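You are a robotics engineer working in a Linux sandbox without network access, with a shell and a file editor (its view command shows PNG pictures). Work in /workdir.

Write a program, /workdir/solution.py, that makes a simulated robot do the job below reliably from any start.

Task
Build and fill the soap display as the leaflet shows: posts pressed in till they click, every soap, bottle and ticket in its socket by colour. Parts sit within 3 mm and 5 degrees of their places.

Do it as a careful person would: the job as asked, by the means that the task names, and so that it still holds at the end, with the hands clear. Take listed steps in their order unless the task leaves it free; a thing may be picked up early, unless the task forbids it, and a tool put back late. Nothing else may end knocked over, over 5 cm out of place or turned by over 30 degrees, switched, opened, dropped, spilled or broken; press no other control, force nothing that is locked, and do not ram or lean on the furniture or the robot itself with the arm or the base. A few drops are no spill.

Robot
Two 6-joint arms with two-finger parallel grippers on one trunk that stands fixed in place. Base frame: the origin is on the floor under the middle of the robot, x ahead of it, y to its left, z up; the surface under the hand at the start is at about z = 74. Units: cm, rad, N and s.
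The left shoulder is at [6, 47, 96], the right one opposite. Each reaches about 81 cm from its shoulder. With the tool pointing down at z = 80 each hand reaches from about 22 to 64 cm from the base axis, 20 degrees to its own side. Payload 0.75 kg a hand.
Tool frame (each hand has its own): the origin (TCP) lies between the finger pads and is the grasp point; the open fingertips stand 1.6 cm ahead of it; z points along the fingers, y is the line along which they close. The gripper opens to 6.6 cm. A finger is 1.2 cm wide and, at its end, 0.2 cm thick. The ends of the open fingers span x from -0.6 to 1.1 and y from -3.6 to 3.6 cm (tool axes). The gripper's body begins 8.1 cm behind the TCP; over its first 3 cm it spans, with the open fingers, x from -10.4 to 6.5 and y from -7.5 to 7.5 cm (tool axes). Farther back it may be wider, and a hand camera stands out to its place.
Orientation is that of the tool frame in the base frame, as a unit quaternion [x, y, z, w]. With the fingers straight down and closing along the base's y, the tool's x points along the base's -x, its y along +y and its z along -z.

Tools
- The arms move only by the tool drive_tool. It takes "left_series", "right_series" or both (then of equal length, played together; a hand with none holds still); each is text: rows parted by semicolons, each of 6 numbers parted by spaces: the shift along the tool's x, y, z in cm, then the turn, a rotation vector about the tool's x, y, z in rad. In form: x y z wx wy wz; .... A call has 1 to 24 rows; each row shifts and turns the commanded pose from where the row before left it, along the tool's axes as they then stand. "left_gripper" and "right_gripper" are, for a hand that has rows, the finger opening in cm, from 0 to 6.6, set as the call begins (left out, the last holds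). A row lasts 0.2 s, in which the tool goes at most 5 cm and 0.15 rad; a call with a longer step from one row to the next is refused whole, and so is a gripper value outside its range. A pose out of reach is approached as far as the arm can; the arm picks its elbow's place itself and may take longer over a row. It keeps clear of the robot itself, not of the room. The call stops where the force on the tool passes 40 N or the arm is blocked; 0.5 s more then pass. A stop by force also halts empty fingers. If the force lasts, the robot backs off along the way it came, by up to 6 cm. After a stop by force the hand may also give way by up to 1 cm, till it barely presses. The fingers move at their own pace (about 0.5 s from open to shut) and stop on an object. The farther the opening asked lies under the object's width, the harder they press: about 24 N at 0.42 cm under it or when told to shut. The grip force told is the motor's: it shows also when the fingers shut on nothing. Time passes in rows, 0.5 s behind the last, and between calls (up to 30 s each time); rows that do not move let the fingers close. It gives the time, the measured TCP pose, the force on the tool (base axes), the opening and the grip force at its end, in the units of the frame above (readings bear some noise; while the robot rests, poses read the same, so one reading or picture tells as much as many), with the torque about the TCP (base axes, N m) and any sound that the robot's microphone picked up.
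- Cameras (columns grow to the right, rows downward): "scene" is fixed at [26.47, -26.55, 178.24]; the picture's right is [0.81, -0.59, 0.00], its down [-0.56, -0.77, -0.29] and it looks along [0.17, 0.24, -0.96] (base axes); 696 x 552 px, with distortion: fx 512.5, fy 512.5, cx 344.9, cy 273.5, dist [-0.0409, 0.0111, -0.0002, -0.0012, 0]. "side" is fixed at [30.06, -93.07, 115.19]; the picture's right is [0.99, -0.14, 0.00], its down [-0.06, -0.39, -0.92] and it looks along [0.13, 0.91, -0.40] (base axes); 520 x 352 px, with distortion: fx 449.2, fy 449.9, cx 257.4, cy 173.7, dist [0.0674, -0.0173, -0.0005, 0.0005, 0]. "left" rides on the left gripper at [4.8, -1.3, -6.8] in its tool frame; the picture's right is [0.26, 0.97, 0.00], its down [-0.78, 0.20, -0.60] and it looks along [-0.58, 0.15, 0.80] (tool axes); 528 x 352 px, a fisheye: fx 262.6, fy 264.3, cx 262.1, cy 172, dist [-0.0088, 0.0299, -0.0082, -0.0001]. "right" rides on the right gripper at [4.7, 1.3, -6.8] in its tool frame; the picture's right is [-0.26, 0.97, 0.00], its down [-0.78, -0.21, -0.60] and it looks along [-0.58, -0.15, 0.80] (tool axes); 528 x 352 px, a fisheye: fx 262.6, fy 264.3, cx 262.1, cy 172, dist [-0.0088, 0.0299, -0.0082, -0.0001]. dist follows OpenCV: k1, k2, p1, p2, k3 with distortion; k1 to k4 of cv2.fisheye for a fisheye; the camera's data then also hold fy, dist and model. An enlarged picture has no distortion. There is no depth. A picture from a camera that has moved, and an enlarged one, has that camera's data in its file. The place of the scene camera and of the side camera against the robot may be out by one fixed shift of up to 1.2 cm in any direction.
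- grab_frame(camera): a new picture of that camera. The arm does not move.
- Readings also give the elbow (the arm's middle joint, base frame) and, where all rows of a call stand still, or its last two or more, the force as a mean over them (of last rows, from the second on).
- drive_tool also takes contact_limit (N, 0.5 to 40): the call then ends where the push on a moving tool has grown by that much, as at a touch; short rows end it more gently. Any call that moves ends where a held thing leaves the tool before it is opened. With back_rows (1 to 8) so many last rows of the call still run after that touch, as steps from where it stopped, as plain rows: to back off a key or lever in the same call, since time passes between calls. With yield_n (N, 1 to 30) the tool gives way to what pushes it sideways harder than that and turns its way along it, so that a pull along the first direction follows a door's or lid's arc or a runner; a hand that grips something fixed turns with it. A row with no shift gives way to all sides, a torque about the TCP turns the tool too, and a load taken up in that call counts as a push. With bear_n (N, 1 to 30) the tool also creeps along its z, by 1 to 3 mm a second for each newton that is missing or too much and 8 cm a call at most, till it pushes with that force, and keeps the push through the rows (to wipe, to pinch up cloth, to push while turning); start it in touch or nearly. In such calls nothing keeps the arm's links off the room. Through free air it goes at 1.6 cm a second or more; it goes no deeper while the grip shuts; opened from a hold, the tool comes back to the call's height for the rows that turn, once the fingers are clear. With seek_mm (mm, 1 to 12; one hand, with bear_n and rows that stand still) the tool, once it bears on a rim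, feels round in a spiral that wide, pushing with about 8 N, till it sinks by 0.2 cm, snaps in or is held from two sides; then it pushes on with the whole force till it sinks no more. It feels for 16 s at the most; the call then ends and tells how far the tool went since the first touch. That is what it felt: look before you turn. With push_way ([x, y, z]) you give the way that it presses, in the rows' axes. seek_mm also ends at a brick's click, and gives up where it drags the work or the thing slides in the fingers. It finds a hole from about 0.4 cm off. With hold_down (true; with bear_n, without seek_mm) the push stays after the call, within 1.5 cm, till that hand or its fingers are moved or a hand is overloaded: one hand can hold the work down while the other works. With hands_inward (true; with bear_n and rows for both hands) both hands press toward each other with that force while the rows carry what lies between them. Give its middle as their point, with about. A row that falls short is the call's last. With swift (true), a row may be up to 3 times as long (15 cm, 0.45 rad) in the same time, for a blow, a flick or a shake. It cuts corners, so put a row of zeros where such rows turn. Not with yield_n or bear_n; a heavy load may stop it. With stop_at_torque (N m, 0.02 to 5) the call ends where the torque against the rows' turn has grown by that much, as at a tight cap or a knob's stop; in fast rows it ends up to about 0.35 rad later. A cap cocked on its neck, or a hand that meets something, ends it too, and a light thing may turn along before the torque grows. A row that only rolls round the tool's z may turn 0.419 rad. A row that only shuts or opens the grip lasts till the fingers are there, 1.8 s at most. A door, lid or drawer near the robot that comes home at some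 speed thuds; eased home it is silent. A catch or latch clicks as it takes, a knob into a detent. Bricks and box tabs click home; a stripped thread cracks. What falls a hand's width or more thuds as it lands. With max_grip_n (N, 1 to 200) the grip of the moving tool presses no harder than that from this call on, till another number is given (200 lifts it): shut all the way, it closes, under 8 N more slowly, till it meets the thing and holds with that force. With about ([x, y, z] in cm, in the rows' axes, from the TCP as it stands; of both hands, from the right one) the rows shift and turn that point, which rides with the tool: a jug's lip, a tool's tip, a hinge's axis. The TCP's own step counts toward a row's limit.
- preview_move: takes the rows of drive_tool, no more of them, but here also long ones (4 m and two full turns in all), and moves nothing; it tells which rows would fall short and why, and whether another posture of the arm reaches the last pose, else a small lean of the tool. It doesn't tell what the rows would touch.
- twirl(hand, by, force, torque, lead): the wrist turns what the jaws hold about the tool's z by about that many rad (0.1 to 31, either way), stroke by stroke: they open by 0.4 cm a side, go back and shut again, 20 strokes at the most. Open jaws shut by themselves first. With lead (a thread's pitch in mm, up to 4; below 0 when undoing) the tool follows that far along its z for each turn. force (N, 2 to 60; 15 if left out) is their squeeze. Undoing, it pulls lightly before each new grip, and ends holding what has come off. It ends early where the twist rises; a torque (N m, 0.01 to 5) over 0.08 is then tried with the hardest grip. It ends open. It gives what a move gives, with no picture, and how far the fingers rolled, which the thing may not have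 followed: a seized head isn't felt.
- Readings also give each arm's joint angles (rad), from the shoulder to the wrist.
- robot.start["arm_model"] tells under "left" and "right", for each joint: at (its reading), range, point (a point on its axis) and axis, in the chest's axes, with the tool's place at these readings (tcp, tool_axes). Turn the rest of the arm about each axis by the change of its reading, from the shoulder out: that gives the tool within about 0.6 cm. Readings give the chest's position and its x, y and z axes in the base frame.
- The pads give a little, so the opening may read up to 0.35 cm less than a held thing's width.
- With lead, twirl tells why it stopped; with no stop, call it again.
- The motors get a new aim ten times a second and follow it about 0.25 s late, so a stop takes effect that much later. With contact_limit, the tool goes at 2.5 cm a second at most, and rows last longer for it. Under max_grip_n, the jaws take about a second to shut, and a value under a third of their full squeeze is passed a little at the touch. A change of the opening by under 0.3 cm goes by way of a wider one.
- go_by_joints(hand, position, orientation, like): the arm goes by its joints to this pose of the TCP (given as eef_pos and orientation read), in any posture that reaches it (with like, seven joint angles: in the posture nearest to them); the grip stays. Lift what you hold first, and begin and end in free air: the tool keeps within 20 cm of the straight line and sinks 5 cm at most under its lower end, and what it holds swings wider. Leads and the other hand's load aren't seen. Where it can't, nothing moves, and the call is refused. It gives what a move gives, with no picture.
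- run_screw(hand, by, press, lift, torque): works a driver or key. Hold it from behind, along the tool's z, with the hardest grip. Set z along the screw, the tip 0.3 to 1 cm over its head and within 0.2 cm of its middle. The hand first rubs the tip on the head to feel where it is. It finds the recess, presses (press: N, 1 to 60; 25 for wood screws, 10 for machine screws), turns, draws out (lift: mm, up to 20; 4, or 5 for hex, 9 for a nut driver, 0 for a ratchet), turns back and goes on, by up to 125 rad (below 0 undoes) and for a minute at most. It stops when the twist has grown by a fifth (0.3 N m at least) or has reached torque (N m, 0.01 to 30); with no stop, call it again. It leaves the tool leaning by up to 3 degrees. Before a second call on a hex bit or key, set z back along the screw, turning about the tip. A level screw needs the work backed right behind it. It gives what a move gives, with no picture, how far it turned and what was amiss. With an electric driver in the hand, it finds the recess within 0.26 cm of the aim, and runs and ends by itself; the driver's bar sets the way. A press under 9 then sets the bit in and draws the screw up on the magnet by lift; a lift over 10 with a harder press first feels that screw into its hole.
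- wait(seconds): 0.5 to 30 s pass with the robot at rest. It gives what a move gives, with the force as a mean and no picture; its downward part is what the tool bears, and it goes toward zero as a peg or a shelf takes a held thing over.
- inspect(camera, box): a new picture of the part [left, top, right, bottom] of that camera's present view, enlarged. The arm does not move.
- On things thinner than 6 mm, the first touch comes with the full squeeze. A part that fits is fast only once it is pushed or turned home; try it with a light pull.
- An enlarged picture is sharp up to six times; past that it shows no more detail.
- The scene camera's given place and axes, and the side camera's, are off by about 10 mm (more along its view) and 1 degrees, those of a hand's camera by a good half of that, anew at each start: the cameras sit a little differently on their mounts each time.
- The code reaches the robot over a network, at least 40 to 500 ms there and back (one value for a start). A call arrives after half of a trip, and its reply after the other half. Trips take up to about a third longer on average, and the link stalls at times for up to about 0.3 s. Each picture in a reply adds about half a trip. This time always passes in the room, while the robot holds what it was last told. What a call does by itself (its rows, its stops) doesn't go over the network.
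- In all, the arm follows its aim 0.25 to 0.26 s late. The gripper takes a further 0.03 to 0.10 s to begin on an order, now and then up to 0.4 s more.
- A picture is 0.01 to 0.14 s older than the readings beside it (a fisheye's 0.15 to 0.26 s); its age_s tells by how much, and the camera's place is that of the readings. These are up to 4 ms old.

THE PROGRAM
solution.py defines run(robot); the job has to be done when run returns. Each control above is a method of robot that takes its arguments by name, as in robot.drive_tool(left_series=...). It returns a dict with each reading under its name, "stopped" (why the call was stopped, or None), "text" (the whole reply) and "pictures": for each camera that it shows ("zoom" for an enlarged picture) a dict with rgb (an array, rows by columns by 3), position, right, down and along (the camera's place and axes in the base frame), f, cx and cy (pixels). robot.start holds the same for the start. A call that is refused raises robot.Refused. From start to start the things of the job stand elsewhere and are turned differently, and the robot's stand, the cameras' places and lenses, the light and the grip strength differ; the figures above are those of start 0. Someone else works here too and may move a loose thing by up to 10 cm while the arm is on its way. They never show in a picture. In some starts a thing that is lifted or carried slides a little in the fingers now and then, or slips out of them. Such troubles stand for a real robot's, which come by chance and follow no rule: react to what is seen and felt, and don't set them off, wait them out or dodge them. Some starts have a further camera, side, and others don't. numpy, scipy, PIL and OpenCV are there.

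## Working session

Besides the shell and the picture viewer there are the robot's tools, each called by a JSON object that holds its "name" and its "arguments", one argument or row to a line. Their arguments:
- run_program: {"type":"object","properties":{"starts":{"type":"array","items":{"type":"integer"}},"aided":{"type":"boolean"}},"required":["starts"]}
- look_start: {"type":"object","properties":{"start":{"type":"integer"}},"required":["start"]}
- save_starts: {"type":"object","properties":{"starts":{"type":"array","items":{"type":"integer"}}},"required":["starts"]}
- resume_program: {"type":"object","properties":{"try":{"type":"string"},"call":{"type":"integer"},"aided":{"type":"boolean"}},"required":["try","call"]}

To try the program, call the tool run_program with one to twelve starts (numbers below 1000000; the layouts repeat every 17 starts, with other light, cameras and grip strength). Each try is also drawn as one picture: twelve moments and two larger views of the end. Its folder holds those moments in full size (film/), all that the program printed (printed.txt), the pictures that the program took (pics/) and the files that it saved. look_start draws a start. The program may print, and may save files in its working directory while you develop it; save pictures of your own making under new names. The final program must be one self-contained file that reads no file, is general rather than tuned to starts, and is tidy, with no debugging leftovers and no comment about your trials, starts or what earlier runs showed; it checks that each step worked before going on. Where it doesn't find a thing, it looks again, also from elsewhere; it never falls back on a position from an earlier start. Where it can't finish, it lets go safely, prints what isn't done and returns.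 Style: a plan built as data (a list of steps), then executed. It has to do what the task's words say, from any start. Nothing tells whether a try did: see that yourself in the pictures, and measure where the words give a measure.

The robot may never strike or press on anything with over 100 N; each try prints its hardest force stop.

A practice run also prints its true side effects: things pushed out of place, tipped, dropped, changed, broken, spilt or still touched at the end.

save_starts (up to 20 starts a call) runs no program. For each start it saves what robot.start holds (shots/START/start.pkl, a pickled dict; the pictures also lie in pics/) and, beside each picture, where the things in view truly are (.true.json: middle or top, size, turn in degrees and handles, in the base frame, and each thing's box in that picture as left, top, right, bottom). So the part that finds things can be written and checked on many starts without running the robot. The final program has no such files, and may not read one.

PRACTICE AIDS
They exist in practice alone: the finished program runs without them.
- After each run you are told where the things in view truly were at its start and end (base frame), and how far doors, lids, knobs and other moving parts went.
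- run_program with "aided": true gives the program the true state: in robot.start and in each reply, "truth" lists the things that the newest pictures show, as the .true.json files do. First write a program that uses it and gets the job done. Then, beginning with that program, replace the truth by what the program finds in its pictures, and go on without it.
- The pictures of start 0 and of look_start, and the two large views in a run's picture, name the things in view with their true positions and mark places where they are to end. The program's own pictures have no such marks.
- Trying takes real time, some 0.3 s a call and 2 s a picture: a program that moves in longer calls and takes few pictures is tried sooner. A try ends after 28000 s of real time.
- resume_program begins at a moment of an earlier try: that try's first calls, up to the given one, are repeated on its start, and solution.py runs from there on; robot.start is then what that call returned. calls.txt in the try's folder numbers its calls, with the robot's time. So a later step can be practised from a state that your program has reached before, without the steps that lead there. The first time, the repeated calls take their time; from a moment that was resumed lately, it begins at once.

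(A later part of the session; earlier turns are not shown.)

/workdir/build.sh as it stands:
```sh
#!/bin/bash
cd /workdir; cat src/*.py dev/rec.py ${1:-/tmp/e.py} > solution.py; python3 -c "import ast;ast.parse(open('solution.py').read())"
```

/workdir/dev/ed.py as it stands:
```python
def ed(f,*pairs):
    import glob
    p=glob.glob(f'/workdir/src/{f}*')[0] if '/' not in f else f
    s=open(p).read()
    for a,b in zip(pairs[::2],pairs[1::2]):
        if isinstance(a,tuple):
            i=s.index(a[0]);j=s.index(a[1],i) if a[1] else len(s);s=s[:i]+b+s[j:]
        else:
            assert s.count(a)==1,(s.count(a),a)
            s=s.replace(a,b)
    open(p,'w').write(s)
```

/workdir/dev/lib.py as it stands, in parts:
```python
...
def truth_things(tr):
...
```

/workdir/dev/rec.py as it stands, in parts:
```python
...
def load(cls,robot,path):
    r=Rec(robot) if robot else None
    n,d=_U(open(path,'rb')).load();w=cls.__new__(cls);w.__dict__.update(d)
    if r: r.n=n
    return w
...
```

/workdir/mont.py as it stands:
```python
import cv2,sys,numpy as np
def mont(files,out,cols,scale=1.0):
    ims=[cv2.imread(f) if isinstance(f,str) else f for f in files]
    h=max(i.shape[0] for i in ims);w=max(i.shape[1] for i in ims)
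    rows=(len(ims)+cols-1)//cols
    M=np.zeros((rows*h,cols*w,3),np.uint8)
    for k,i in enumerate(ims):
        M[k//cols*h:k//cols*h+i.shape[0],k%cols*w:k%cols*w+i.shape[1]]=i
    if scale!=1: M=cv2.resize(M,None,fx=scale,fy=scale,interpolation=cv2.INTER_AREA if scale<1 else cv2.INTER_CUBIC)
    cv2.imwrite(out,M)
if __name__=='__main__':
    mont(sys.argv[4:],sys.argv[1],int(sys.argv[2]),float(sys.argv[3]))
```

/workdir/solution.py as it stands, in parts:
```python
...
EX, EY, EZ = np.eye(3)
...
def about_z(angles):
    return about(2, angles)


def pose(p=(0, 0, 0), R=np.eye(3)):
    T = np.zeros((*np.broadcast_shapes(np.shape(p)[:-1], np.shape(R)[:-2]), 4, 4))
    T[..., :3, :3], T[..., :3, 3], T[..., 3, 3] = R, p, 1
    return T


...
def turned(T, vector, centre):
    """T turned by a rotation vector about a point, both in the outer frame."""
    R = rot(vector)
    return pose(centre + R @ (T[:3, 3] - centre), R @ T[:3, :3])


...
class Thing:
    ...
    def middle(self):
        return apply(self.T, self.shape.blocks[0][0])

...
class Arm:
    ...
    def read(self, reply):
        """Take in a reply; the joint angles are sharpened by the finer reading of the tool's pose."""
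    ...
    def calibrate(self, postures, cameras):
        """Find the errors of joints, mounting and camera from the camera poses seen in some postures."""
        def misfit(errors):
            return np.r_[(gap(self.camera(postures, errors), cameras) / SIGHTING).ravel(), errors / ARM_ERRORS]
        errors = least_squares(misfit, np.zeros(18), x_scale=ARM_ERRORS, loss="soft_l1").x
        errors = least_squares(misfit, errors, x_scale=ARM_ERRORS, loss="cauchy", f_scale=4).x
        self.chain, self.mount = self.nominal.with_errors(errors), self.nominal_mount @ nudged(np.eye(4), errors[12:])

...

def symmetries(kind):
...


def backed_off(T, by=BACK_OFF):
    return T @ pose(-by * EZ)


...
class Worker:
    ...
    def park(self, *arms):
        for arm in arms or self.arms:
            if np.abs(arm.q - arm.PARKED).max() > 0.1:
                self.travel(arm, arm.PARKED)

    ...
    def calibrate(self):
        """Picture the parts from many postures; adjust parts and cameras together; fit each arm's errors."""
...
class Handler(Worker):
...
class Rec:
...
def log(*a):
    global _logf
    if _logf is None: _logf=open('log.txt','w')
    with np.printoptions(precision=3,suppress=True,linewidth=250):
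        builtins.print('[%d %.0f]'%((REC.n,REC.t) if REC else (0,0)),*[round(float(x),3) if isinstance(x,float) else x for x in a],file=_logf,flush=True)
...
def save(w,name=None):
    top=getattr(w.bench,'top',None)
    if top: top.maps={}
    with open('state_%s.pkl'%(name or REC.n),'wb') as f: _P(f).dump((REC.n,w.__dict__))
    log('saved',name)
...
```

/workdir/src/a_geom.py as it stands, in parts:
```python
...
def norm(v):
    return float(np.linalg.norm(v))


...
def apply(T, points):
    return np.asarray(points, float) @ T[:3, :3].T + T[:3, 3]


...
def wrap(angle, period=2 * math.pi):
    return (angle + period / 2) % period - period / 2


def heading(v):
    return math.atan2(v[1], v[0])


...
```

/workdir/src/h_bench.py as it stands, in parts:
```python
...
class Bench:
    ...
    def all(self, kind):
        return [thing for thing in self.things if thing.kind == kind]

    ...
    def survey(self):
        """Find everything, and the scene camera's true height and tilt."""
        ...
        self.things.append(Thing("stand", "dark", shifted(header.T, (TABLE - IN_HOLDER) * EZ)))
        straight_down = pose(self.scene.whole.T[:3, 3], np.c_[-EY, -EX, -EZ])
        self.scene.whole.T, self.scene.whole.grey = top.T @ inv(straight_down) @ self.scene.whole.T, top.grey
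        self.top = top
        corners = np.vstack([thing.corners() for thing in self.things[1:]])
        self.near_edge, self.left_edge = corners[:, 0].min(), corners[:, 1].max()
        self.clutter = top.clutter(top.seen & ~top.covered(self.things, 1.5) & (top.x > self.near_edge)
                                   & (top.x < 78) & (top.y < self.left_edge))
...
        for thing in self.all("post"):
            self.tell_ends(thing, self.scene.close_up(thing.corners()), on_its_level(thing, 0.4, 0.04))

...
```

View /workdir/v/a.png

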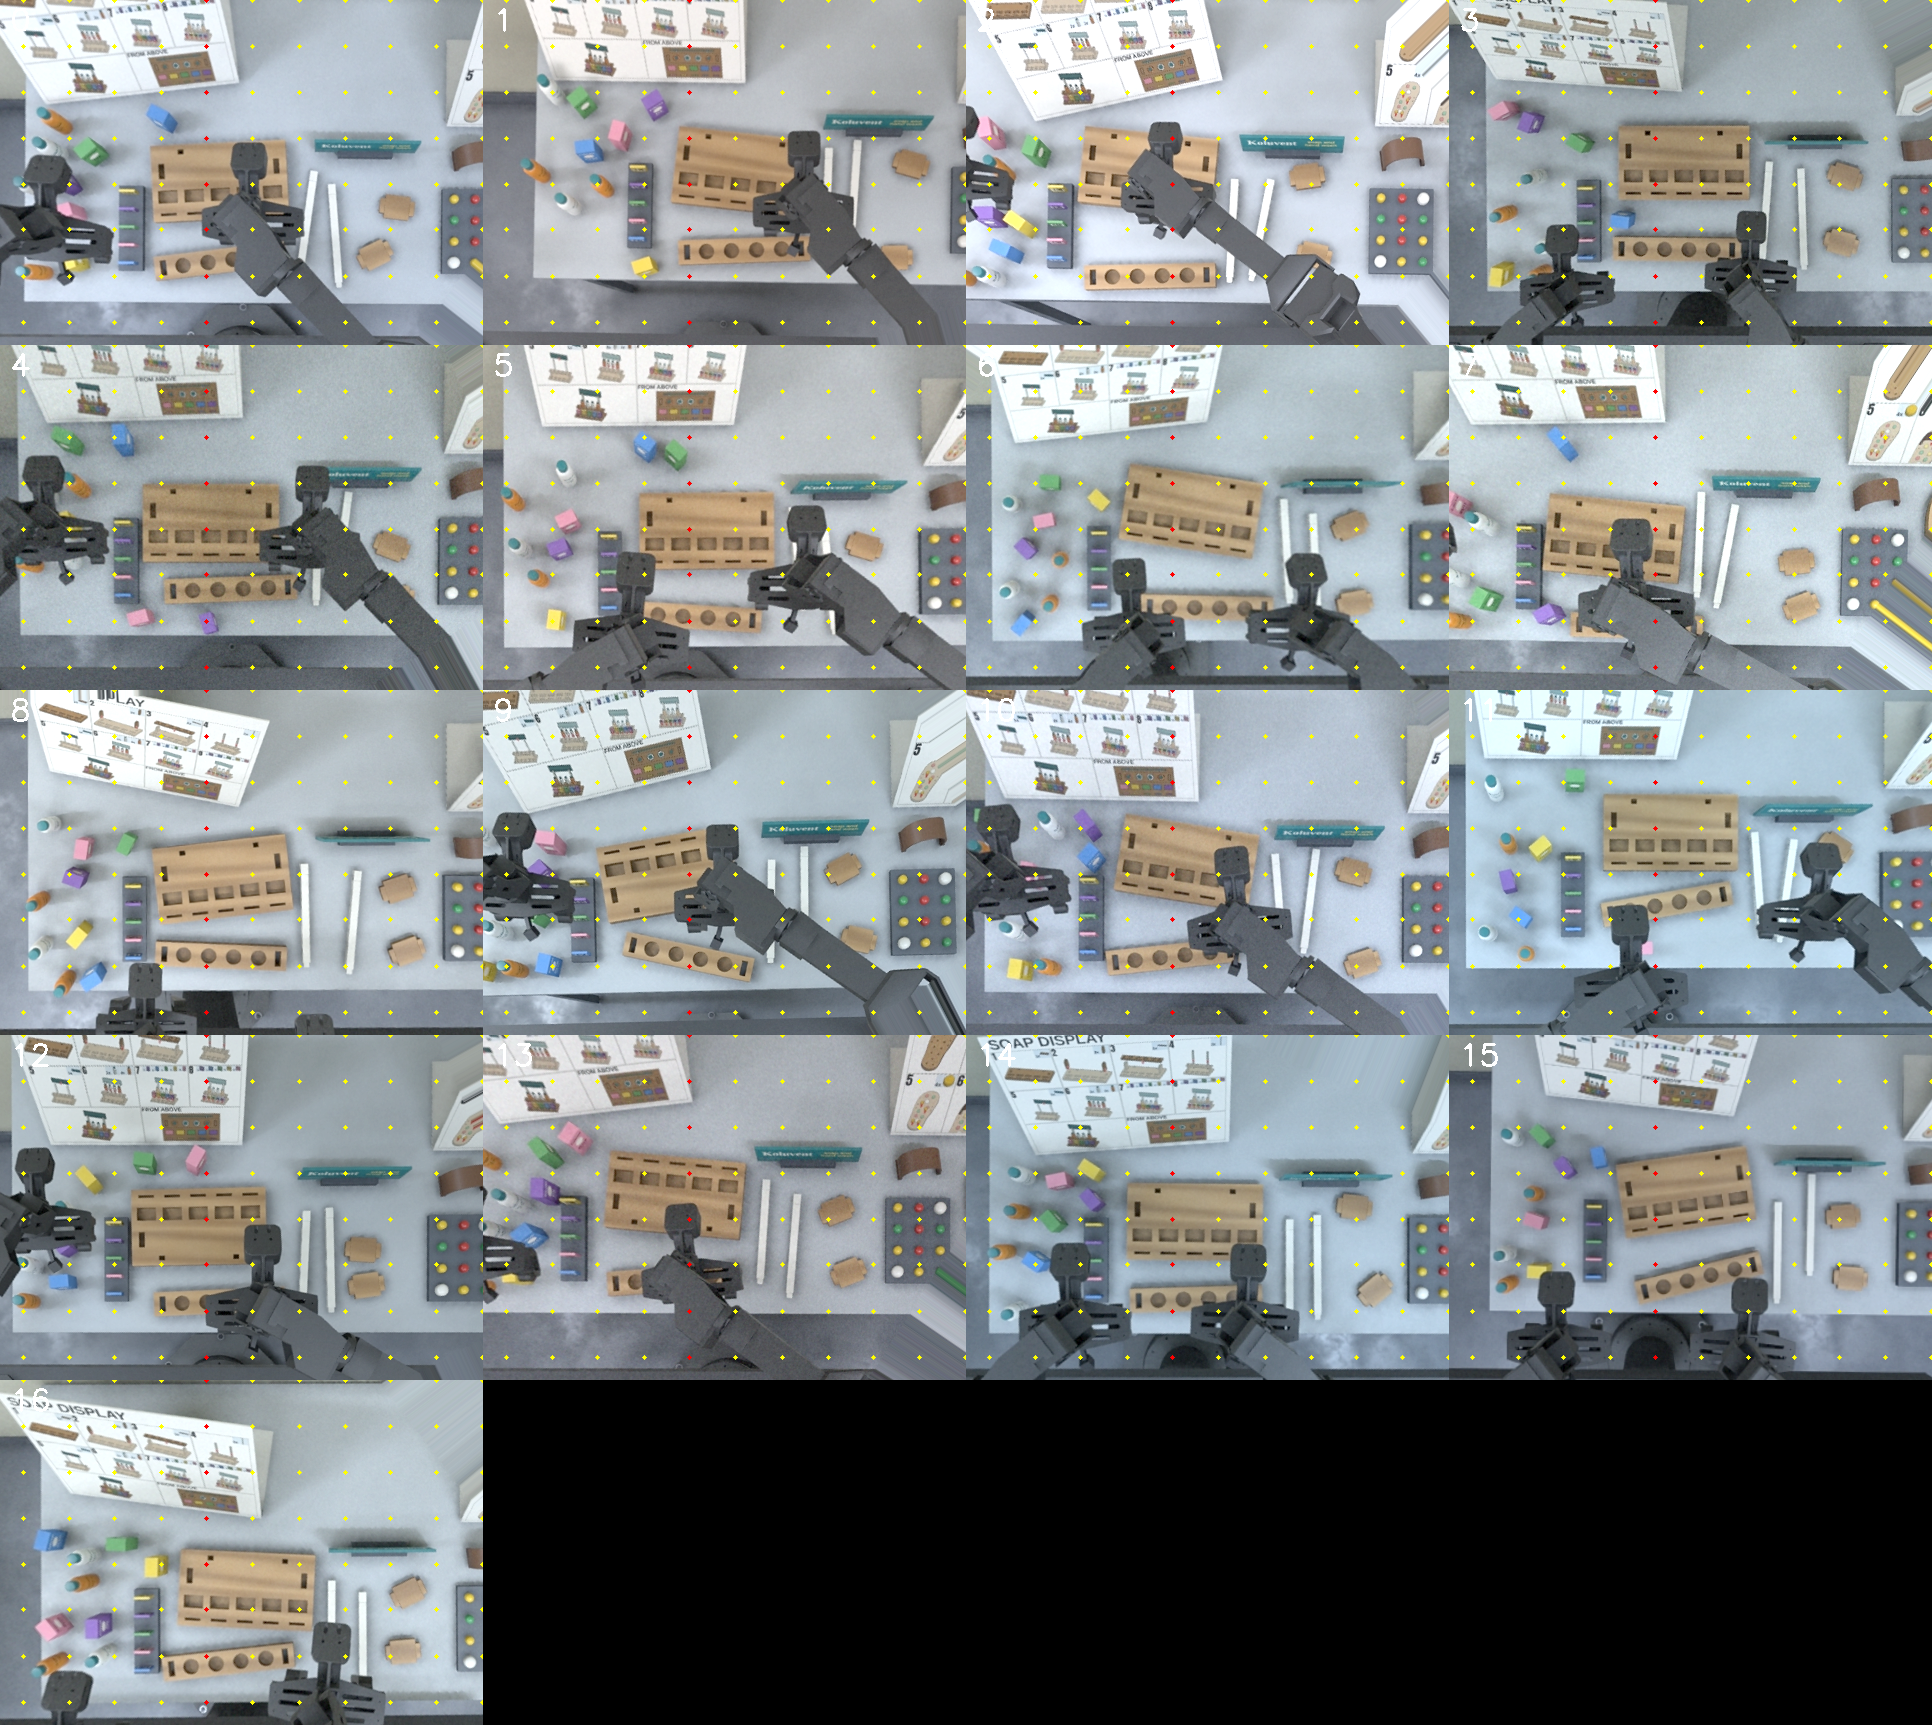

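```bash
cd /workdir && python3 - <<'E'
exec(open('dev/ed.py').read())
ed('g_',('def symmetries','def backed_off'),'''def symmetries(kind):
    return pose(R=about_z(np.arange(0, 6.2, {"bottle": math.pi / 9, "base": 2 * math.pi}.get(kind, math.pi))))


''')
ed('h_','''        for thing in self.all("post"):
''','''        for thing in self.all("support"):
            if thing.T[1, 2] < 0:  # its ends look alike; the one on the left counts as its top
                thing.T = turned(thing.T, math.pi * EZ, thing.middle())
        for thing in self.all("post"):
''')
E
cat > /tmp/e.py <<'E'
def run(robot):
    try:
        w=Handler(Rec(robot));w.park();w.bench.survey();w.calibrate();save(w,'cal')
    except Exception: log(traceback.format_exc())
E
./build.sh; tail -12 runs/011_start0/solution.py; sed -n '/def __init__(self, robot):/,+5p' src/h_bench.py
```

```text
                cv2.circle(im,tuple((((p+.5)*scale-.5)*8).astype(int)),6,(0,255,0) if b>.4 else (0,0,255),-1,cv2.LINE_AA,3)
    return im
def snap(fit,views,name):
    os.makedirs('fit',exist_ok=True)
    for i,v in enumerate(views): cv2.imwrite('fit/%04d_%s_%d.jpg'%(REC.n,name,i),draw(fit,v))
def run(robot):
    w=Worker(Rec(robot))
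    w.park(); w.bench.survey(); log('surveyed',time.time()-_t0)
    w.calibrate(); log('cal',time.time()-_t0)
    for a in w.arms: log(a,a.chain.zero,gap(a.nominal.root,a.chain.root),gap(a.nominal_mount,a.mount))
    for t in w.bench.things: log(t,t.middle(),t.T[:3,0],t.T[:3,2])
    save(w,'cal')
    def __init__(self, robot):
        self.scene = FixedCamera(robot, "scene")
        self.side = FixedCamera(robot, "side") if "side" in robot.start["pictures"] else None
        self.things, self.clutter, self.seated = [], [], {}

    def all(self, kind):
```

{"name": "run_program", "arguments": {
  "starts": [170,171,172,173,174,177,179,181,182,183,185,186]
}}

```text
start 170: the program ran to its end; ended at 109 s after 78 calls; force stops 0; side effects: none; picture: runs/014_start170/film.png
truly, at the start (base frame, cm): display base middle [50.8, -6.7, 75.1], turned -87.0 degrees; shelf support middle [35.2, -40.3, 74.6], turned 117.0 degrees; shelf support middle [45.7, -45.1, 74.6], turned 84.0 degrees; bottle shelf middle [33.6, -6.9, 74.9], turned 97.0 degrees; header board middle [58.0, -38.0, 77.9], turned -90.0 degrees; pink soap box middle [43.2, 24.6, 77.3], turned -72.0 degrees; pink price ticket middle [36.7, 12.5, 76.1], turned -90.0 degrees; yellow soap box middle [33.3, 23.4, 77.3], turned 20.0 degrees; yellow price ticket middle [48.1, 12.5, 76.1], turned -90.0 degrees; green soap box middle [56.2, 20.0, 77.3], turned 130.0 degrees; green price ticket middle [40.5, 12.5, 76.1], turned -90.0 degrees; blue soap box middle [63.4, 5.3, 77.3], turned -116.0 degrees; blue price ticket middle [32.9, 12.5, 76.1], turned -90.0 degrees; purple soap box middle [49.8, 25.5, 77.3], turned 37.0 degrees; purple price ticket middle [44.3, 12.5, 76.1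], turned -90.0 degrees; orange hand wash bottle middle [62.4, 27.2, 78.6], turned 4.0 degrees
truly, at the end (base frame, cm): display base middle [50.8, -6.7, 75.1], turned -87.0 degrees; shelf support middle [35.2, -40.3, 74.6], turned 117.0 degrees; shelf support middle [45.7, -45.1, 74.6], turned 84.0 degrees; bottle shelf middle [33.6, -6.9, 74.9], turned 97.0 degrees; header board middle [58.0, -38.0, 77.9], turned -90.0 degrees; pink soap box middle [43.2, 24.6, 77.3], turned -72.0 degrees; pink price ticket middle [36.7, 12.5, 76.1], turned -90.0 degrees; yellow soap box middle [33.3, 23.4, 77.3], turned 20.0 degrees; yellow price ticket middle [48.1, 12.5, 76.1], turned -90.0 degrees; green soap box middle [56.2, 20.0, 77.3], turned 130.0 degrees; green price ticket middle [40.5, 12.5, 76.1], turned -90.0 degrees; blue soap box middle [63.4, 5.3, 77.3], turned -116.0 degrees; blue price ticket middle [32.9, 12.5, 76.1], turned -90.0 degrees; purple soap box middle [49.8, 25.5, 77.3], turned 37.0 degrees; purple price ticket middle [44.3, 12.5, 76.1], turned -90.0 degrees; orange hand wash bottle middle [62.4, 27.2, 78.6], turned 4.0 degrees

start 171: the program ran to its end; ended at 110 s after 79 calls; force stops 0; side effects: none; picture: runs/014_start171/film.png
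truly, at the start (base frame, cm): display base middle [52.9, -9.6, 75.1], turned -96.0 degrees; shelf support middle [35.0, -42.9, 74.6], turned 92.0 degrees; shelf support middle [55.4, -46.2, 74.6], turned 75.0 degrees; bottle shelf middle [36.0, -10.3, 74.9], turned -87.0 degrees; header board middle [63.0, -38.0, 77.9], turned -90.0 degrees; pink soap box middle [59.7, 16.3, 77.3], turned 165.0 degrees; pink price ticket middle [41.7, 12.5, 76.1], turned -90.0 degrees; yellow soap box middle [31.8, 10.5, 77.3], turned -71.0 degrees; yellow price ticket middle [53.1, 12.5, 76.1], turned -90.0 degrees; green soap box middle [66.7, 24.6, 77.3], turned -49.0 degrees; green price ticket middle [45.5, 12.5, 76.1], turned -90.0 degrees; blue soap box middle [56.3, 23.0, 77.3], turned 98.0 degrees; blue price ticket middle [37.9, 12.5, 76.1], turned -90.0 degrees; purple soap box middle [66.3, 9.1, 77.3], turned -57.0 degrees; purple price ticket middle [49.3, 12.5, 76.1], turned -90.0 degrees; orange hand wash bottle middle [51.8, 34.0, 78.6], turned 101.0 degrees
truly, at the end (base frame, cm): display base middle [52.9, -9.6, 75.1], turned -96.0 degrees; shelf support middle [35.0, -42.9, 74.6], turned 92.0 degrees; shelf support middle [55.4, -46.2, 74.6], turned 75.0 degrees; bottle shelf middle [36.0, -10.3, 74.9], turned -87.0 degrees; header board middle [63.0, -38.0, 77.9], turned -90.0 degrees; pink soap box middle [59.7, 16.3, 77.3], turned 165.0 degrees; pink price ticket middle [41.7, 12.5, 76.1], turned -90.0 degrees; yellow soap box middle [31.8, 10.5, 77.3], turned -71.0 degrees; yellow price ticket middle [53.1, 12.5, 76.1], turned -90.0 degrees; green soap box middle [66.7, 24.6, 77.3], turned -49.0 degrees; green price ticket middle [45.5, 12.5, 76.1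], turned -90.0 degrees; blue soap box middle [56.3, 23.0, 77.3], turned 98.0 degrees; blue price ticket middle [37.9, 12.5, 76.1], turned -90.0 degrees; purple soap box middle [66.3, 9.1, 77.3], turned -57.0 degrees; purple price ticket middle [49.3, 12.5, 76.1], turned -90.0 degrees; orange hand wash bottle middle [51.8, 34.0, 78.6], turned 101.0 degrees

start 172: the program ran to its end; ended at 127 s after 77 calls; force stops 0; side effects: none; picture: runs/014_start172/film.png
truly, at the start (base frame, cm): display base middle [52.5, 3.3, 75.1], turned -95.0 degrees; shelf support middle [35.0, -32.9, 74.6], turned 78.0 degrees; shelf support middle [52.3, -31.2, 74.6], turned 99.0 degrees; bottle shelf middle [29.7, 2.6, 74.9], turned -88.0 degrees; header board middle [58.0, -28.0, 77.9], turned -90.0 degrees; pink soap box middle [59.3, 36.5, 77.3], turned -168.0 degrees; pink price ticket middle [36.7, 22.5, 76.1], turned -90.0 degrees; yellow soap box middle [39.9, 29.8, 77.3], turned -124.0 degrees; yellow price ticket middle [48.1, 22.5, 76.1], turned -90.0 degrees; green soap box middle [55.6, 26.8, 77.3], turned 162.0 degrees; green price ticket middle [40.5, 22.5, 76.1], turned -90.0 degrees; blue soap box middle [34.1, 32.8, 77.3], turned 68.0 degrees; blue price ticket middle [32.9, 22.5, 76.1], turned -90.0 degrees; purple soap box middle [41.4, 36.3, 77.3], turned 92.0 degrees; purple price ticket middle [44.3, 22.5, 76.1], turned -90.0 degrees; orange hand wash bottle middle [51.4, 34.2, 78.6], turned 170.0 degrees
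truly, at the end (base frame, cm): display base middle [52.5, 3.3, 75.1], turned -95.0 degrees; shelf support middle [35.0, -32.9, 74.6], turned 78.0 degrees; shelf support middle [52.3, -31.2, 74.6], turned 99.0 degrees; bottle shelf middle [29.7, 2.6, 74.9], turned -88.0 degrees; header board middle [58.0, -28.0, 77.9], turned -90.0 degrees; pink soap box middle [59.3, 36.5, 77.3], turned -168.0 degrees; pink price ticket middle [36.7, 22.5, 76.1], turned -90.0 degrees; yellow soap box middle [39.9, 29.8, 77.3], turned -124.0 degrees; yellow price ticket middle [48.1, 22.5, 76.1], turned -90.0 degrees; green soap box middle [55.6, 26.8, 77.3], turned 162.0 degrees; green price ticket middle [40.5, 22.5, 76.1], turned -90.0 degrees; blue soap box middle [34.1, 32.8, 77.3], turned 68.0 degrees; blue price ticket middle [32.9, 22.5, 76.1], turned -90.0 degrees; purple soap box middle [41.4, 36.3, 77.3], turned 92.0 degrees; purple price ticket middle [44.3, 22.5, 76.1], turned -90.0 degrees; orange hand wash bottle middle [51.4, 34.2, 78.6], turned 170.0 degrees

start 173: the program ran to its end; ended at 110 s after 76 calls; force stops 0; side effects: none; picture: runs/014_start173/film.png
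truly, at the start (base frame, cm): display base middle [53.5, -4.0, 75.1], turned -90.0 degrees; shelf support middle [35.6, -38.8, 74.6], turned 74.0 degrees; shelf support middle [50.3, -39.7, 74.6], turned 72.0 degrees; bottle shelf middle [34.3, -2.3, 74.9], turned -91.0 degrees; header board middle [58.0, -33.0, 77.9], turned -90.0 degrees; pink soap box middle [65.2, 35.3, 77.3], turned -60.0 degrees; pink price ticket middle [36.7, 17.5, 76.1], turned -90.0 degrees; yellow soap box middle [29.3, 36.1, 77.3], turned -7.0 degrees; yellow price ticket middle [48.1, 17.5, 76.1], turned -90.0 degrees; green soap box middle [58.1, 18.6, 77.3], turned -121.0 degrees; green price ticket middle [40.5, 17.5, 76.1], turned -90.0 degrees; blue soap box middle [41.2, 9.2, 77.3], turned 83.0 degrees; blue price ticket middle [32.9, 17.5, 76.1], turned -90.0 degrees; purple soap box middle [62.6, 29.4, 77.3], turned -22.0 degrees; purple price ticket middle [44.3, 17.5, 76.1], turned -90.0 degrees; orange hand wash bottle middle [42.5, 35.4, 78.6], turned 135.0 degrees
truly, at the end (base frame, cm): display base middle [53.5, -4.0, 75.1], turned -90.0 degrees; shelf support middle [35.6, -38.8, 74.6], turned 74.0 degrees; shelf support middle [50.3, -39.7, 74.6], turned 72.0 degrees; bottle shelf middle [34.3, -2.3, 74.9], turned -91.0 degrees; header board middle [58.0, -33.0, 77.9], turned -90.0 degrees; pink soap box middle [65.2, 35.3, 77.3], turned -60.0 degrees; pink price ticket middle [36.7, 17.5, 76.1], turned -90.0 degrees; yellow soap box middle [29.3, 36.1, 77.3], turned -7.0 degrees; yellow price ticket middle [48.1, 17.5, 76.1], turned -90.0 degrees; green soap box middle [58.1, 18.6, 77.3], turned -121.0 degrees; green price ticket middle [40.5, 17.5, 76.1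], turned -90.0 degrees; blue soap box middle [41.2, 9.2, 77.3], turned 83.0 degrees; blue price ticket middle [32.9, 17.5, 76.1], turned -90.0 degrees; purple soap box middle [62.6, 29.4, 77.3], turned -22.0 degrees; purple price ticket middle [44.3, 17.5, 76.1], turned -90.0 degrees; orange hand wash bottle middle [42.5, 35.4, 78.6], turned 135.0 degrees

start 174: the program ran to its end; ended at 122 s after 77 calls; force stops 0; side effects: none; picture: runs/014_start174/film.png
truly, at the start (base frame, cm): display base middle [48.4, -0.9, 75.1], turned -90.0 degrees; shelf support middle [32.6, -40.9, 74.6], turned 91.0 degrees; shelf support middle [43.7, -39.8, 74.6], turned 70.0 degrees; bottle shelf middle [34.4, -5.0, 74.9], turned -88.0 degrees; header board middle [58.0, -33.0, 77.9], turned -90.0 degrees; pink soap box middle [28.1, 13.7, 77.3], turned 106.0 degrees; pink price ticket middle [36.7, 17.5, 76.1], turned -90.0 degrees; yellow soap box middle [47.4, 28.5, 77.3], turned 17.0 degrees; yellow price ticket middle [48.1, 17.5, 76.1], turned -90.0 degrees; green soap box middle [64.9, 28.7, 77.3], turned 70.0 degrees; green price ticket middle [40.5, 17.5, 76.1], turned -90.0 degrees; blue soap box middle [65.1, 17.3, 77.3], turned -178.0 degrees; blue price ticket middle [32.9, 17.5, 76.1], turned -90.0 degrees; purple soap box middle [27.0, -0.6, 77.3], turned 17.0 degrees; purple price ticket middle [44.3, 17.5, 76.1], turned -90.0 degrees; orange hand wash bottle middle [55.6, 26.7, 78.6], turned -138.0 degrees
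truly, at the end (base frame, cm): display base middle [48.4, -0.9, 75.1], turned -90.0 degrees; shelf support middle [32.6, -40.9, 74.6], turned 91.0 degrees; shelf support middle [43.7, -39.8, 74.6], turned 70.0 degrees; bottle shelf middle [34.4, -5.0, 74.9], turned -88.0 degrees; header board middle [58.0, -33.0, 77.9], turned -90.0 degrees; pink soap box middle [28.1, 13.7, 77.3], turned 106.0 degrees; pink price ticket middle [36.7, 17.5, 76.1], turned -90.0 degrees; yellow soap box middle [47.4, 28.5, 77.3], turned 17.0 degrees; yellow price ticket middle [48.1, 17.5, 76.1], turned -90.0 degrees; green soap box middle [64.9, 28.7, 77.3], turned 70.0 degrees; green price ticket middle [40.5, 17.5, 76.1], turned -90.0 degrees; blue soap box middle [65.1, 17.3, 77.3], turned -178.0 degrees; blue price ticket middle [32.9, 17.5, 76.1], turned -90.0 degrees; purple soap box middle [27.0, -0.6, 77.3], turned 17.0 degrees; purple price ticket middle [44.3, 17.5, 76.1], turned -90.0 degrees; orange hand wash bottle middle [55.6, 26.7, 78.6], turned -138.0 degrees

start 177: the program ran to its end; ended at 135 s after 80 calls; force stops 0; side effects: none; picture: runs/014_start177/film.png
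truly, at the start (base frame, cm): display base middle [46.6, 9.0, 75.1], turned -95.0 degrees; shelf support middle [32.9, -31.5, 74.6], turned 112.0 degrees; shelf support middle [42.6, -30.2, 74.6], turned 98.0 degrees; bottle shelf middle [28.0, 3.9, 74.9], turned -91.0 degrees; header board middle [58.0, -23.0, 77.9], turned -90.0 degrees; pink soap box middle [52.8, 42.1, 77.3], turned -20.0 degrees; pink price ticket middle [36.7, 27.5, 76.1], turned -90.0 degrees; yellow soap box middle [28.9, 47.8, 77.3], turned -19.0 degrees; yellow price ticket middle [48.1, 27.5, 76.1], turned -90.0 degrees; green soap box middle [33.0, 35.3, 77.3], turned 153.0 degrees; green price ticket middle [40.5, 27.5, 76.1], turned -90.0 degrees; blue soap box middle [65.7, 19.6, 77.3], turned -139.0 degrees; blue price ticket middle [32.9, 27.5, 76.1], turned -90.0 degrees; purple soap box middle [30.0, 21.9, 77.3], turned -60.0 degrees; purple price ticket middle [44.3, 27.5, 76.1], turned -90.0 degrees; orange hand wash bottle middle [44.2, 47.5, 78.6], turned 0.0 degrees
truly, at the end (base frame, cm): display base middle [46.6, 9.0, 75.1], turned -95.0 degrees; shelf support middle [32.9, -31.5, 74.6], turned 112.0 degrees; shelf support middle [42.6, -30.2, 74.6], turned 98.0 degrees; bottle shelf middle [28.0, 3.9, 74.9], turned -91.0 degrees; header board middle [58.0, -23.0, 77.9], turned -90.0 degrees; pink soap box middle [52.8, 42.1, 77.3], turned -20.0 degrees; pink price ticket middle [36.7, 27.5, 76.1], turned -90.0 degrees; yellow soap box middle [28.9, 47.8, 77.3], turned -19.0 degrees; yellow price ticket middle [48.1, 27.5, 76.1], turned -90.0 degrees; green soap box middle [33.0, 35.3, 77.3], turned 153.0 degrees; green price ticket middle [40.5, 27.5, 76.1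], turned -90.0 degrees; blue soap box middle [65.7, 19.6, 77.3], turned -139.0 degrees; blue price ticket middle [32.9, 27.5, 76.1], turned -90.0 degrees; purple soap box middle [30.0, 21.9, 77.3], turned -60.0 degrees; purple price ticket middle [44.3, 27.5, 76.1], turned -90.0 degrees; orange hand wash bottle middle [44.2, 47.5, 78.6], turned 0.0 degrees

start 179: the program ran to its end; ended at 109 s after 75 calls; force stops 0; side effects: none; picture: runs/014_start179/film.png
truly, at the start (base frame, cm): display base middle [49.8, 3.4, 75.1], turned 98.0 degrees; shelf support middle [34.9, -37.9, 74.6], turned 76.0 degrees; shelf support middle [50.4, -34.8, 74.6], turned 117.0 degrees; bottle shelf middle [31.8, -0.5, 74.9], turned 77.0 degrees; header board middle [58.0, -28.0, 77.9], turned -90.0 degrees; pink soap box middle [56.5, 28.1, 77.3], turned 82.0 degrees; pink price ticket middle [36.7, 22.5, 76.1], turned -90.0 degrees; yellow soap box middle [29.7, 43.5, 77.3], turned -19.0 degrees; yellow price ticket middle [48.1, 22.5, 76.1], turned -90.0 degrees; green soap box middle [41.2, 31.9, 77.3], turned -130.0 degrees; green price ticket middle [40.5, 22.5, 76.1], turned -90.0 degrees; blue soap box middle [30.4, 29.2, 77.3], turned 166.0 degrees; blue price ticket middle [32.9, 22.5, 76.1], turned -90.0 degrees; purple soap box middle [49.8, 30.2, 77.3], turned -51.0 degrees; purple price ticket middle [44.3, 22.5, 76.1], turned -90.0 degrees; orange hand wash bottle middle [44.6, 39.7, 78.6], turned -80.0 degrees
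truly, at the end (base frame, cm): display base middle [49.8, 3.4, 75.1], turned 98.0 degrees; shelf support middle [34.9, -37.9, 74.6], turned 76.0 degrees; shelf support middle [50.4, -34.8, 74.6], turned 117.0 degrees; bottle shelf middle [31.8, -0.5, 74.9], turned 77.0 degrees; header board middle [58.0, -28.0, 77.9], turned -90.0 degrees; pink soap box middle [56.5, 28.1, 77.3], turned 82.0 degrees; pink price ticket middle [36.7, 22.5, 76.1], turned -90.0 degrees; yellow soap box middle [29.7, 43.5, 77.3], turned -19.0 degrees; yellow price ticket middle [48.1, 22.5, 76.1], turned -90.0 degrees; green soap box middle [41.2, 31.9, 77.3], turned -130.0 degrees; green price ticket middle [40.5, 22.5, 76.1], turned -90.0 degrees; blue soap box middle [30.4, 29.2, 77.3], turned 166.0 degrees; blue price ticket middle [32.9, 22.5, 76.1], turned -90.0 degrees; purple soap box middle [49.8, 30.2, 77.3], turned -51.0 degrees; purple price ticket middle [44.3, 22.5, 76.1], turned -90.0 degrees; orange hand wash bottle middle [44.6, 39.7, 78.6], turned -80.0 degrees

start 181: the program ran to its end; ended at 131 s after 78 calls; force stops 0; side effects: none; picture: runs/014_start181/film.png
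truly, at the start (base frame, cm): display base middle [58.8, -3.6, 75.1], turned -90.0 degrees; shelf support middle [38.8, -40.1, 74.6], turned 91.0 degrees; shelf support middle [55.8, -39.9, 74.6], turned 56.0 degrees; bottle shelf middle [43.4, -2.9, 74.9], turned -80.0 degrees; header board middle [63.0, -33.0, 77.9], turned -90.0 degrees; pink soap box middle [33.8, 3.2, 77.3], turned -87.0 degrees; pink price ticket middle [41.7, 17.5, 76.1], turned -90.0 degrees; yellow soap box middle [54.9, 24.4, 77.3], turned 130.0 degrees; yellow price ticket middle [53.1, 17.5, 76.1], turned -90.0 degrees; green soap box middle [69.4, 17.1, 77.3], turned -91.0 degrees; green price ticket middle [45.5, 17.5, 76.1], turned -90.0 degrees; blue soap box middle [40.3, 28.6, 77.3], turned -126.0 degrees; blue price ticket middle [37.9, 17.5, 76.1], turned -90.0 degrees; purple soap box middle [47.9, 31.2, 77.3], turned -167.0 degrees; purple price ticket middle [49.3, 17.5, 76.1], turned -90.0 degrees; orange hand wash bottle middle [55.9, 31.2, 78.6], turned -116.0 degrees
truly, at the end (base frame, cm): display base middle [58.8, -3.6, 75.1], turned -90.0 degrees; shelf support middle [38.8, -40.1, 74.6], turned 91.0 degrees; shelf support middle [55.8, -39.9, 74.6], turned 56.0 degrees; bottle shelf middle [43.4, -2.9, 74.9], turned -80.0 degrees; header board middle [63.0, -33.0, 77.9], turned -90.0 degrees; pink soap box middle [33.8, 3.2, 77.3], turned -87.0 degrees; pink price ticket middle [41.7, 17.5, 76.1], turned -90.0 degrees; yellow soap box middle [54.9, 24.4, 77.3], turned 130.0 degrees; yellow price ticket middle [53.1, 17.5, 76.1], turned -90.0 degrees; green soap box middle [69.4, 17.1, 77.3], turned -91.0 degrees; green price ticket middle [45.5, 17.5, 76.1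], turned -90.0 degrees; blue soap box middle [40.3, 28.6, 77.3], turned -126.0 degrees; blue price ticket middle [37.9, 17.5, 76.1], turned -90.0 degrees; purple soap box middle [47.9, 31.2, 77.3], turned -167.0 degrees; purple price ticket middle [49.3, 17.5, 76.1], turned -90.0 degrees; orange hand wash bottle middle [55.9, 31.2, 78.6], turned -116.0 degrees

start 182: the program ran to its end; ended at 108 s after 78 calls; force stops 0; side effects: none; picture: runs/014_start182/film.png
truly, at the start (base frame, cm): display base middle [47.4, 4.5, 75.1], turned 91.0 degrees; shelf support middle [34.7, -31.8, 74.6], turned 98.0 degrees; shelf support middle [42.4, -31.0, 74.6], turned 86.0 degrees; bottle shelf middle [31.2, 0.0, 74.9], turned -88.0 degrees; header board middle [58.0, -28.0, 77.9], turned -90.0 degrees; pink soap box middle [61.1, 4.9, 77.3], turned 150.0 degrees; pink price ticket middle [36.7, 22.5, 76.1], turned -90.0 degrees; yellow soap box middle [57.1, 27.8, 77.3], turned -138.0 degrees; yellow price ticket middle [48.1, 22.5, 76.1], turned -90.0 degrees; green soap box middle [60.6, 15.8, 77.3], turned -97.0 degrees; green price ticket middle [40.5, 22.5, 76.1], turned -90.0 degrees; blue soap box middle [35.4, 33.5, 77.3], turned 95.0 degrees; blue price ticket middle [32.9, 22.5, 76.1], turned -90.0 degrees; purple soap box middle [43.3, 33.3, 77.3], turned 36.0 degrees; purple price ticket middle [44.3, 22.5, 76.1], turned -90.0 degrees; orange hand wash bottle middle [46.9, 39.3, 78.6], turned 97.0 degrees
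truly, at the end (base frame, cm): display base middle [47.4, 4.5, 75.1], turned 91.0 degrees; shelf support middle [34.7, -31.8, 74.6], turned 98.0 degrees; shelf support middle [42.4, -31.0, 74.6], turned 86.0 degrees; bottle shelf middle [31.2, 0.0, 74.9], turned -88.0 degrees; header board middle [58.0, -28.0, 77.9], turned -90.0 degrees; pink soap box middle [61.1, 4.9, 77.3], turned 150.0 degrees; pink price ticket middle [36.7, 22.5, 76.1], turned -90.0 degrees; yellow soap box middle [57.1, 27.8, 77.3], turned -138.0 degrees; yellow price ticket middle [48.1, 22.5, 76.1], turned -90.0 degrees; green soap box middle [60.6, 15.8, 77.3], turned -97.0 degrees; green price ticket middle [40.5, 22.5, 76.1], turned -90.0 degrees; blue soap box middle [35.4, 33.5, 77.3], turned 95.0 degrees; blue price ticket middle [32.9, 22.5, 76.1], turned -90.0 degrees; purple soap box middle [43.3, 33.3, 77.3], turned 36.0 degrees; purple price ticket middle [44.3, 22.5, 76.1], turned -90.0 degrees; orange hand wash bottle middle [46.9, 39.3, 78.6], turned 97.0 degrees

start 183: the program ran to its end; ended at 121 s after 79 calls; force stops 0; side effects: none; picture: runs/014_start183/film.png
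truly, at the start (base frame, cm): display base middle [54.8, 0.5, 75.1], turned 85.0 degrees; shelf support middle [38.5, -36.9, 74.6], turned 112.0 degrees; shelf support middle [51.9, -34.3, 74.6], turned 112.0 degrees; bottle shelf middle [36.7, 0.8, 74.9], turned 95.0 degrees; header board middle [63.0, -28.0, 77.9], turned -90.0 degrees; pink soap box middle [66.0, 21.0, 77.3], turned -34.0 degrees; pink price ticket middle [41.7, 22.5, 76.1], turned -90.0 degrees; yellow soap box middle [37.5, 32.9, 77.3], turned 5.0 degrees; yellow price ticket middle [53.1, 22.5, 76.1], turned -90.0 degrees; green soap box middle [62.9, 27.1, 77.3], turned -142.0 degrees; green price ticket middle [45.5, 22.5, 76.1], turned -90.0 degrees; blue soap box middle [45.5, 30.4, 77.3], turned -51.0 degrees; blue price ticket middle [37.9, 22.5, 76.1], turned -90.0 degrees; purple soap box middle [54.8, 27.3, 77.3], turned -1.0 degrees; purple price ticket middle [49.3, 22.5, 76.1], turned -90.0 degrees; orange hand wash bottle middle [61.8, 40.0, 78.6], turned 69.0 degrees
truly, at the end (base frame, cm): display base middle [54.8, 0.5, 75.1], turned 85.0 degrees; shelf support middle [38.5, -36.9, 74.6], turned 112.0 degrees; shelf support middle [51.9, -34.3, 74.6], turned 112.0 degrees; bottle shelf middle [36.7, 0.8, 74.9], turned 95.0 degrees; header board middle [63.0, -28.0, 77.9], turned -90.0 degrees; pink soap box middle [66.0, 21.0, 77.3], turned -34.0 degrees; pink price ticket middle [41.7, 22.5, 76.1], turned -90.0 degrees; yellow soap box middle [37.5, 32.9, 77.3], turned 5.0 degrees; yellow price ticket middle [53.1, 22.5, 76.1], turned -90.0 degrees; green soap box middle [62.9, 27.1, 77.3], turned -142.0 degrees; green price ticket middle [45.5, 22.5, 76.1], turned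 -90.0 degrees; blue soap box middle [45.5, 30.4, 77.3], turned -51.0 degrees; blue price ticket middle [37.9, 22.5, 76.1], turned -90.0 degrees; purple soap box middle [54.8, 27.3, 77.3], turned -1.0 degrees; purple price ticket middle [49.3, 22.5, 76.1], turned -90.0 degrees; orange hand wash bottle middle [61.8, 40.0, 78.6], turned 69.0 degrees

start 185: the program ran to its end; ended at 136 s after 80 calls; force stops 0; side effects: none; picture: runs/014_start185/film.png
truly, at the start (base frame, cm): display base middle [56.5, -7.4, 75.1], turned -81.0 degrees; shelf support middle [37.8, -44.5, 74.6], turned 86.0 degrees; shelf support middle [51.6, -42.6, 74.6], turned 95.0 degrees; bottle shelf middle [37.6, -10.6, 74.9], turned -75.0 degrees; header board middle [63.0, -38.0, 77.9], turned -90.0 degrees; pink soap box middle [49.9, 24.9, 77.3], turned 72.0 degrees; pink price ticket middle [41.7, 12.5, 76.1], turned -90.0 degrees; yellow soap box middle [39.2, 24.1, 77.3], turned 88.0 degrees; yellow price ticket middle [53.1, 12.5, 76.1], turned -90.0 degrees; green soap box middle [68.1, 23.8, 77.3], turned -137.0 degrees; green price ticket middle [45.5, 12.5, 76.1], turned -90.0 degrees; blue soap box middle [63.6, 11.5, 77.3], turned 12.0 degrees; blue price ticket middle [37.9, 12.5, 76.1], turned -90.0 degrees; purple soap box middle [61.3, 18.8, 77.3], turned -144.0 degrees; purple price ticket middle [49.3, 12.5, 76.1], turned -90.0 degrees; orange hand wash bottle middle [55.7, 25.4, 78.6], turned 84.0 degrees
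truly, at the end (base frame, cm): display base middle [56.5, -7.4, 75.1], turned -81.0 degrees; shelf support middle [37.8, -44.5, 74.6], turned 86.0 degrees; shelf support middle [51.6, -42.6, 74.6], turned 95.0 degrees; bottle shelf middle [37.6, -10.6, 74.9], turned -75.0 degrees; header board middle [63.0, -38.0, 77.9], turned -90.0 degrees; pink soap box middle [49.9, 24.9, 77.3], turned 72.0 degrees; pink price ticket middle [41.7, 12.5, 76.1], turned -90.0 degrees; yellow soap box middle [39.2, 24.1, 77.3], turned 88.0 degrees; yellow price ticket middle [53.1, 12.5, 76.1], turned -90.0 degrees; green soap box middle [68.1, 23.8, 77.3], turned -137.0 degrees; green price ticket middle [45.5, 12.5, 76.1], turned -90.0 degrees; blue soap box middle [63.6, 11.5, 77.3], turned 12.0 degrees; blue price ticket middle [37.9, 12.5, 76.1], turned -90.0 degrees; purple soap box middle [61.3, 18.8, 77.3], turned -144.0 degrees; purple price ticket middle [49.3, 12.5, 76.1], turned -90.0 degrees; orange hand wash bottle middle [55.7, 25.4, 78.6], turned 84.0 degrees

start 186: the program ran to its end; ended at 129 s after 77 calls; force stops 0; side effects: none; picture: runs/014_start186/film.png
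truly, at the start (base frame, cm): display base middle [44.3, -9.3, 75.1], turned -93.0 degrees; shelf support middle [30.6, -43.2, 74.6], turned 94.0 degrees; shelf support middle [43.3, -44.4, 74.6], turned 116.0 degrees; bottle shelf middle [28.8, -5.3, 74.9], turned -84.0 degrees; header board middle [53.0, -38.0, 77.9], turned -90.0 degrees; pink soap box middle [37.1, 30.9, 77.3], turned 40.0 degrees; pink price ticket middle [31.7, 12.5, 76.1], turned -90.0 degrees; yellow soap box middle [49.9, 9.4, 77.3], turned 178.0 degrees; yellow price ticket middle [43.1, 12.5, 76.1], turned -90.0 degrees; green soap box middle [54.6, 16.7, 77.3], turned 87.0 degrees; green price ticket middle [35.5, 12.5, 76.1], turned -90.0 degrees; blue soap box middle [55.5, 31.7, 77.3], turned -15.0 degrees; blue price ticket middle [27.9, 12.5, 76.1], turned -90.0 degrees; purple soap box middle [37.3, 21.7, 77.3], turned 1.0 degrees; purple price ticket middle [39.3, 12.5, 76.1], turned -90.0 degrees; orange hand wash bottle middle [46.4, 24.6, 78.6], turned 80.0 degrees
truly, at the end (base frame, cm): display base middle [44.3, -9.3, 75.1], turned -93.0 degrees; shelf support middle [30.6, -43.2, 74.6], turned 94.0 degrees; shelf support middle [43.3, -44.4, 74.6], turned 116.0 degrees; bottle shelf middle [28.8, -5.3, 74.9], turned -84.0 degrees; header board middle [53.0, -38.0, 77.9], turned -90.0 degrees; pink soap box middle [37.1, 30.9, 77.3], turned 40.0 degrees; pink price ticket middle [31.7, 12.5, 76.1], turned -90.0 degrees; yellow soap box middle [49.9, 9.4, 77.3], turned 178.0 degrees; yellow price ticket middle [43.1, 12.5, 76.1], turned -90.0 degrees; green soap box middle [54.6, 16.7, 77.3], turned 87.0 degrees; green price ticket middle [35.5, 12.5, 76.1], turned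 -90.0 degrees; blue soap box middle [55.5, 31.7, 77.3], turned -15.0 degrees; blue price ticket middle [27.9, 12.5, 76.1], turned -90.0 degrees; purple soap box middle [37.3, 21.7, 77.3], turned 1.0 degrees; purple price ticket middle [39.3, 12.5, 76.1], turned -90.0 degrees; orange hand wash bottle middle [46.4, 24.6, 78.6], turned 80.0 degrees
```

```bash
cd /workdir; grep -l Traceback runs/014*/log.txt; cat > /tmp/c.py <<'E'
exec(open('/workdir/dev/lib.py').read())
for d in sorted(glob.glob('runs/014_*')):
    s=int(d.split('start')[1])
    if not os.path.exists(d+'/state_cal.pkl'): print(s,'NONE',open(d+'/log.txt').read()[-300:]);continue
    w=load(Handler,None,d+'/state_cal.pkl');b=w.bench
    tr=truth_things(json.load(open(f'shots/{s%17}/pics/000_scene.true.json'))['things'])
    A=np.array([[x for x in b.all(t.kind) if x.paint==t.paint][0].middle() for t in tr]);B=np.array([t.middle() for t in tr])
    R,_=Rotation.align_vectors(B-B.mean(0),A-A.mean(0));e=np.linalg.norm(R.apply(A-A.mean(0))-(B-B.mean(0)),axis=1)
    ye=[abs(np.degrees(wrap(heading([x for x in b.all(t.kind) if x.paint==t.paint][0].T[:3,0])-heading(t.T[:3,0]),np.pi*(2 if t.kind=='base' else 1)))) for t in tr]
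    L=open(d+'/log.txt').read()
    import re
    res=np.array([[float(v) for v in m.split()] for m in re.findall(r'arm \[.*?\] \[(.*?)\]',L)])
    print(s,'err %.2f %s'%(e.max(),tr[e.argmax()]),'yaw %.0f %s'%(max(ye),tr[np.argmax(ye)]),'off',(A-B).mean(0).round(1),'cal',np.sort(np.linalg.norm(res[:,:3],axis=1))[[9,-3,-2,-1]].round(2),'side',bool(b.side),'ref',L.count('refused'),re.findall(r'ends \w+ \w+ (\[.*?\])',L),len(b.clutter))
E
python3 /tmp/c.py; du -sh runs/014_start170; df -h . | tail -1
```

```text
170 err 0.22 teal header yaw 2 purple ticket off [-2.2 -1.1  0. ] cal [0.07 0.13 0.15 0.18] side True ref 0 ['[0.32, 0.83]', '[0.99, 0.85]', '[0.95, 0.86]'] 3
171 err 0.24 teal header yaw 5 purple ticket off [-1.1 -0.8 -0. ] cal [0.07 0.1  0.11 0.14] side True ref 0 ['[0.36, 0.86]', '[0.78, 0.9]', '[0.86, 0.71]'] 3
172 err 0.23 teal header yaw 4 purple ticket off [ 0.4 -0.7  0. ] cal [0.06 0.12 0.15 0.19] side True ref 0 ['[0.85, 0.41]', '[0.79, 0.94]', '[0.91, 0.8]'] 5
173 err 0.25 teal header yaw 1 purple ticket off [ 0.2 -1.9  0. ] cal [0.04 0.12 0.12 0.16] side True ref 0 ['[0.88, 0.3]', '[0.86, 0.95]', '[0.96, 0.81]'] 5
174 err 0.20 teal header yaw 2 purple ticket off [-1.8  2.4  0. ] cal [0.06 0.07 0.08 0.32] side True ref 0 ['[0.93, 0.43]', '[0.75, 0.86]', '[0.72, 0.87]'] 6
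177 err 0.16 teal header yaw 2 wood shelf off [-1.8 -1.   0. ] cal [0.06 0.07 0.07 0.09] side False ref 0 ['[0.77, 0.32]', '[0.84, 0.95]', '[0.98, 0.86]'] 4
179 err 0.20 teal header yaw 1 yellow ticket off [-0.7  0.6  0. ] cal [0.04 0.08 0.08 0.13] side True ref 0 ['[0.83, 0.33]', '[0.99, 0.84]', '[0.95, 0.86]'] 9
181 err 0.21 teal header yaw 2 purple ticket off [-2.5  1.3 -0. ] cal [0.08 0.13 0.15 0.17] side False ref 0 ['[0.43, 0.93]', '[0.76, 0.92]', '[0.9, 0.75]'] 3
182 err 0.19 teal header yaw 1 wood shelf off [1.  0.4 0. ] cal [0.05 0.12 0.13 0.15] side True ref 0 ['[0.48, 1.0]', '[0.83, 0.92]', '[0.81, 0.94]'] 3
183 err 0.23 teal header yaw 2 pink ticket off [-0.5  0.4  0. ] cal [0.07 0.08 0.12 0.13] side True ref 0 ['[0.83, 0.33]', '[0.76, 0.93]', '[0.86, 0.99]'] 5
185 err 0.20 teal header yaw 1 green ticket off [ 0.5 -0.5  0. ] cal [0.05 0.08 0.08 0.33] side True ref 0 ['[0.82, 0.34]', '[0.82, 0.95]', '[0.9, 0.78]'] 4
186 err 0.21 teal header yaw 3 green ticket off [0.1 3.6 0. ] cal [0.07 0.11 0.23 0.43] side True ref 0 ['[0.84, 0.4]', '[0.89, 0.82]', '[0.81, 0.91]'] 8
61M	runs/014_start170
/dev/vda        252G  3.1G   79G   4% /
```

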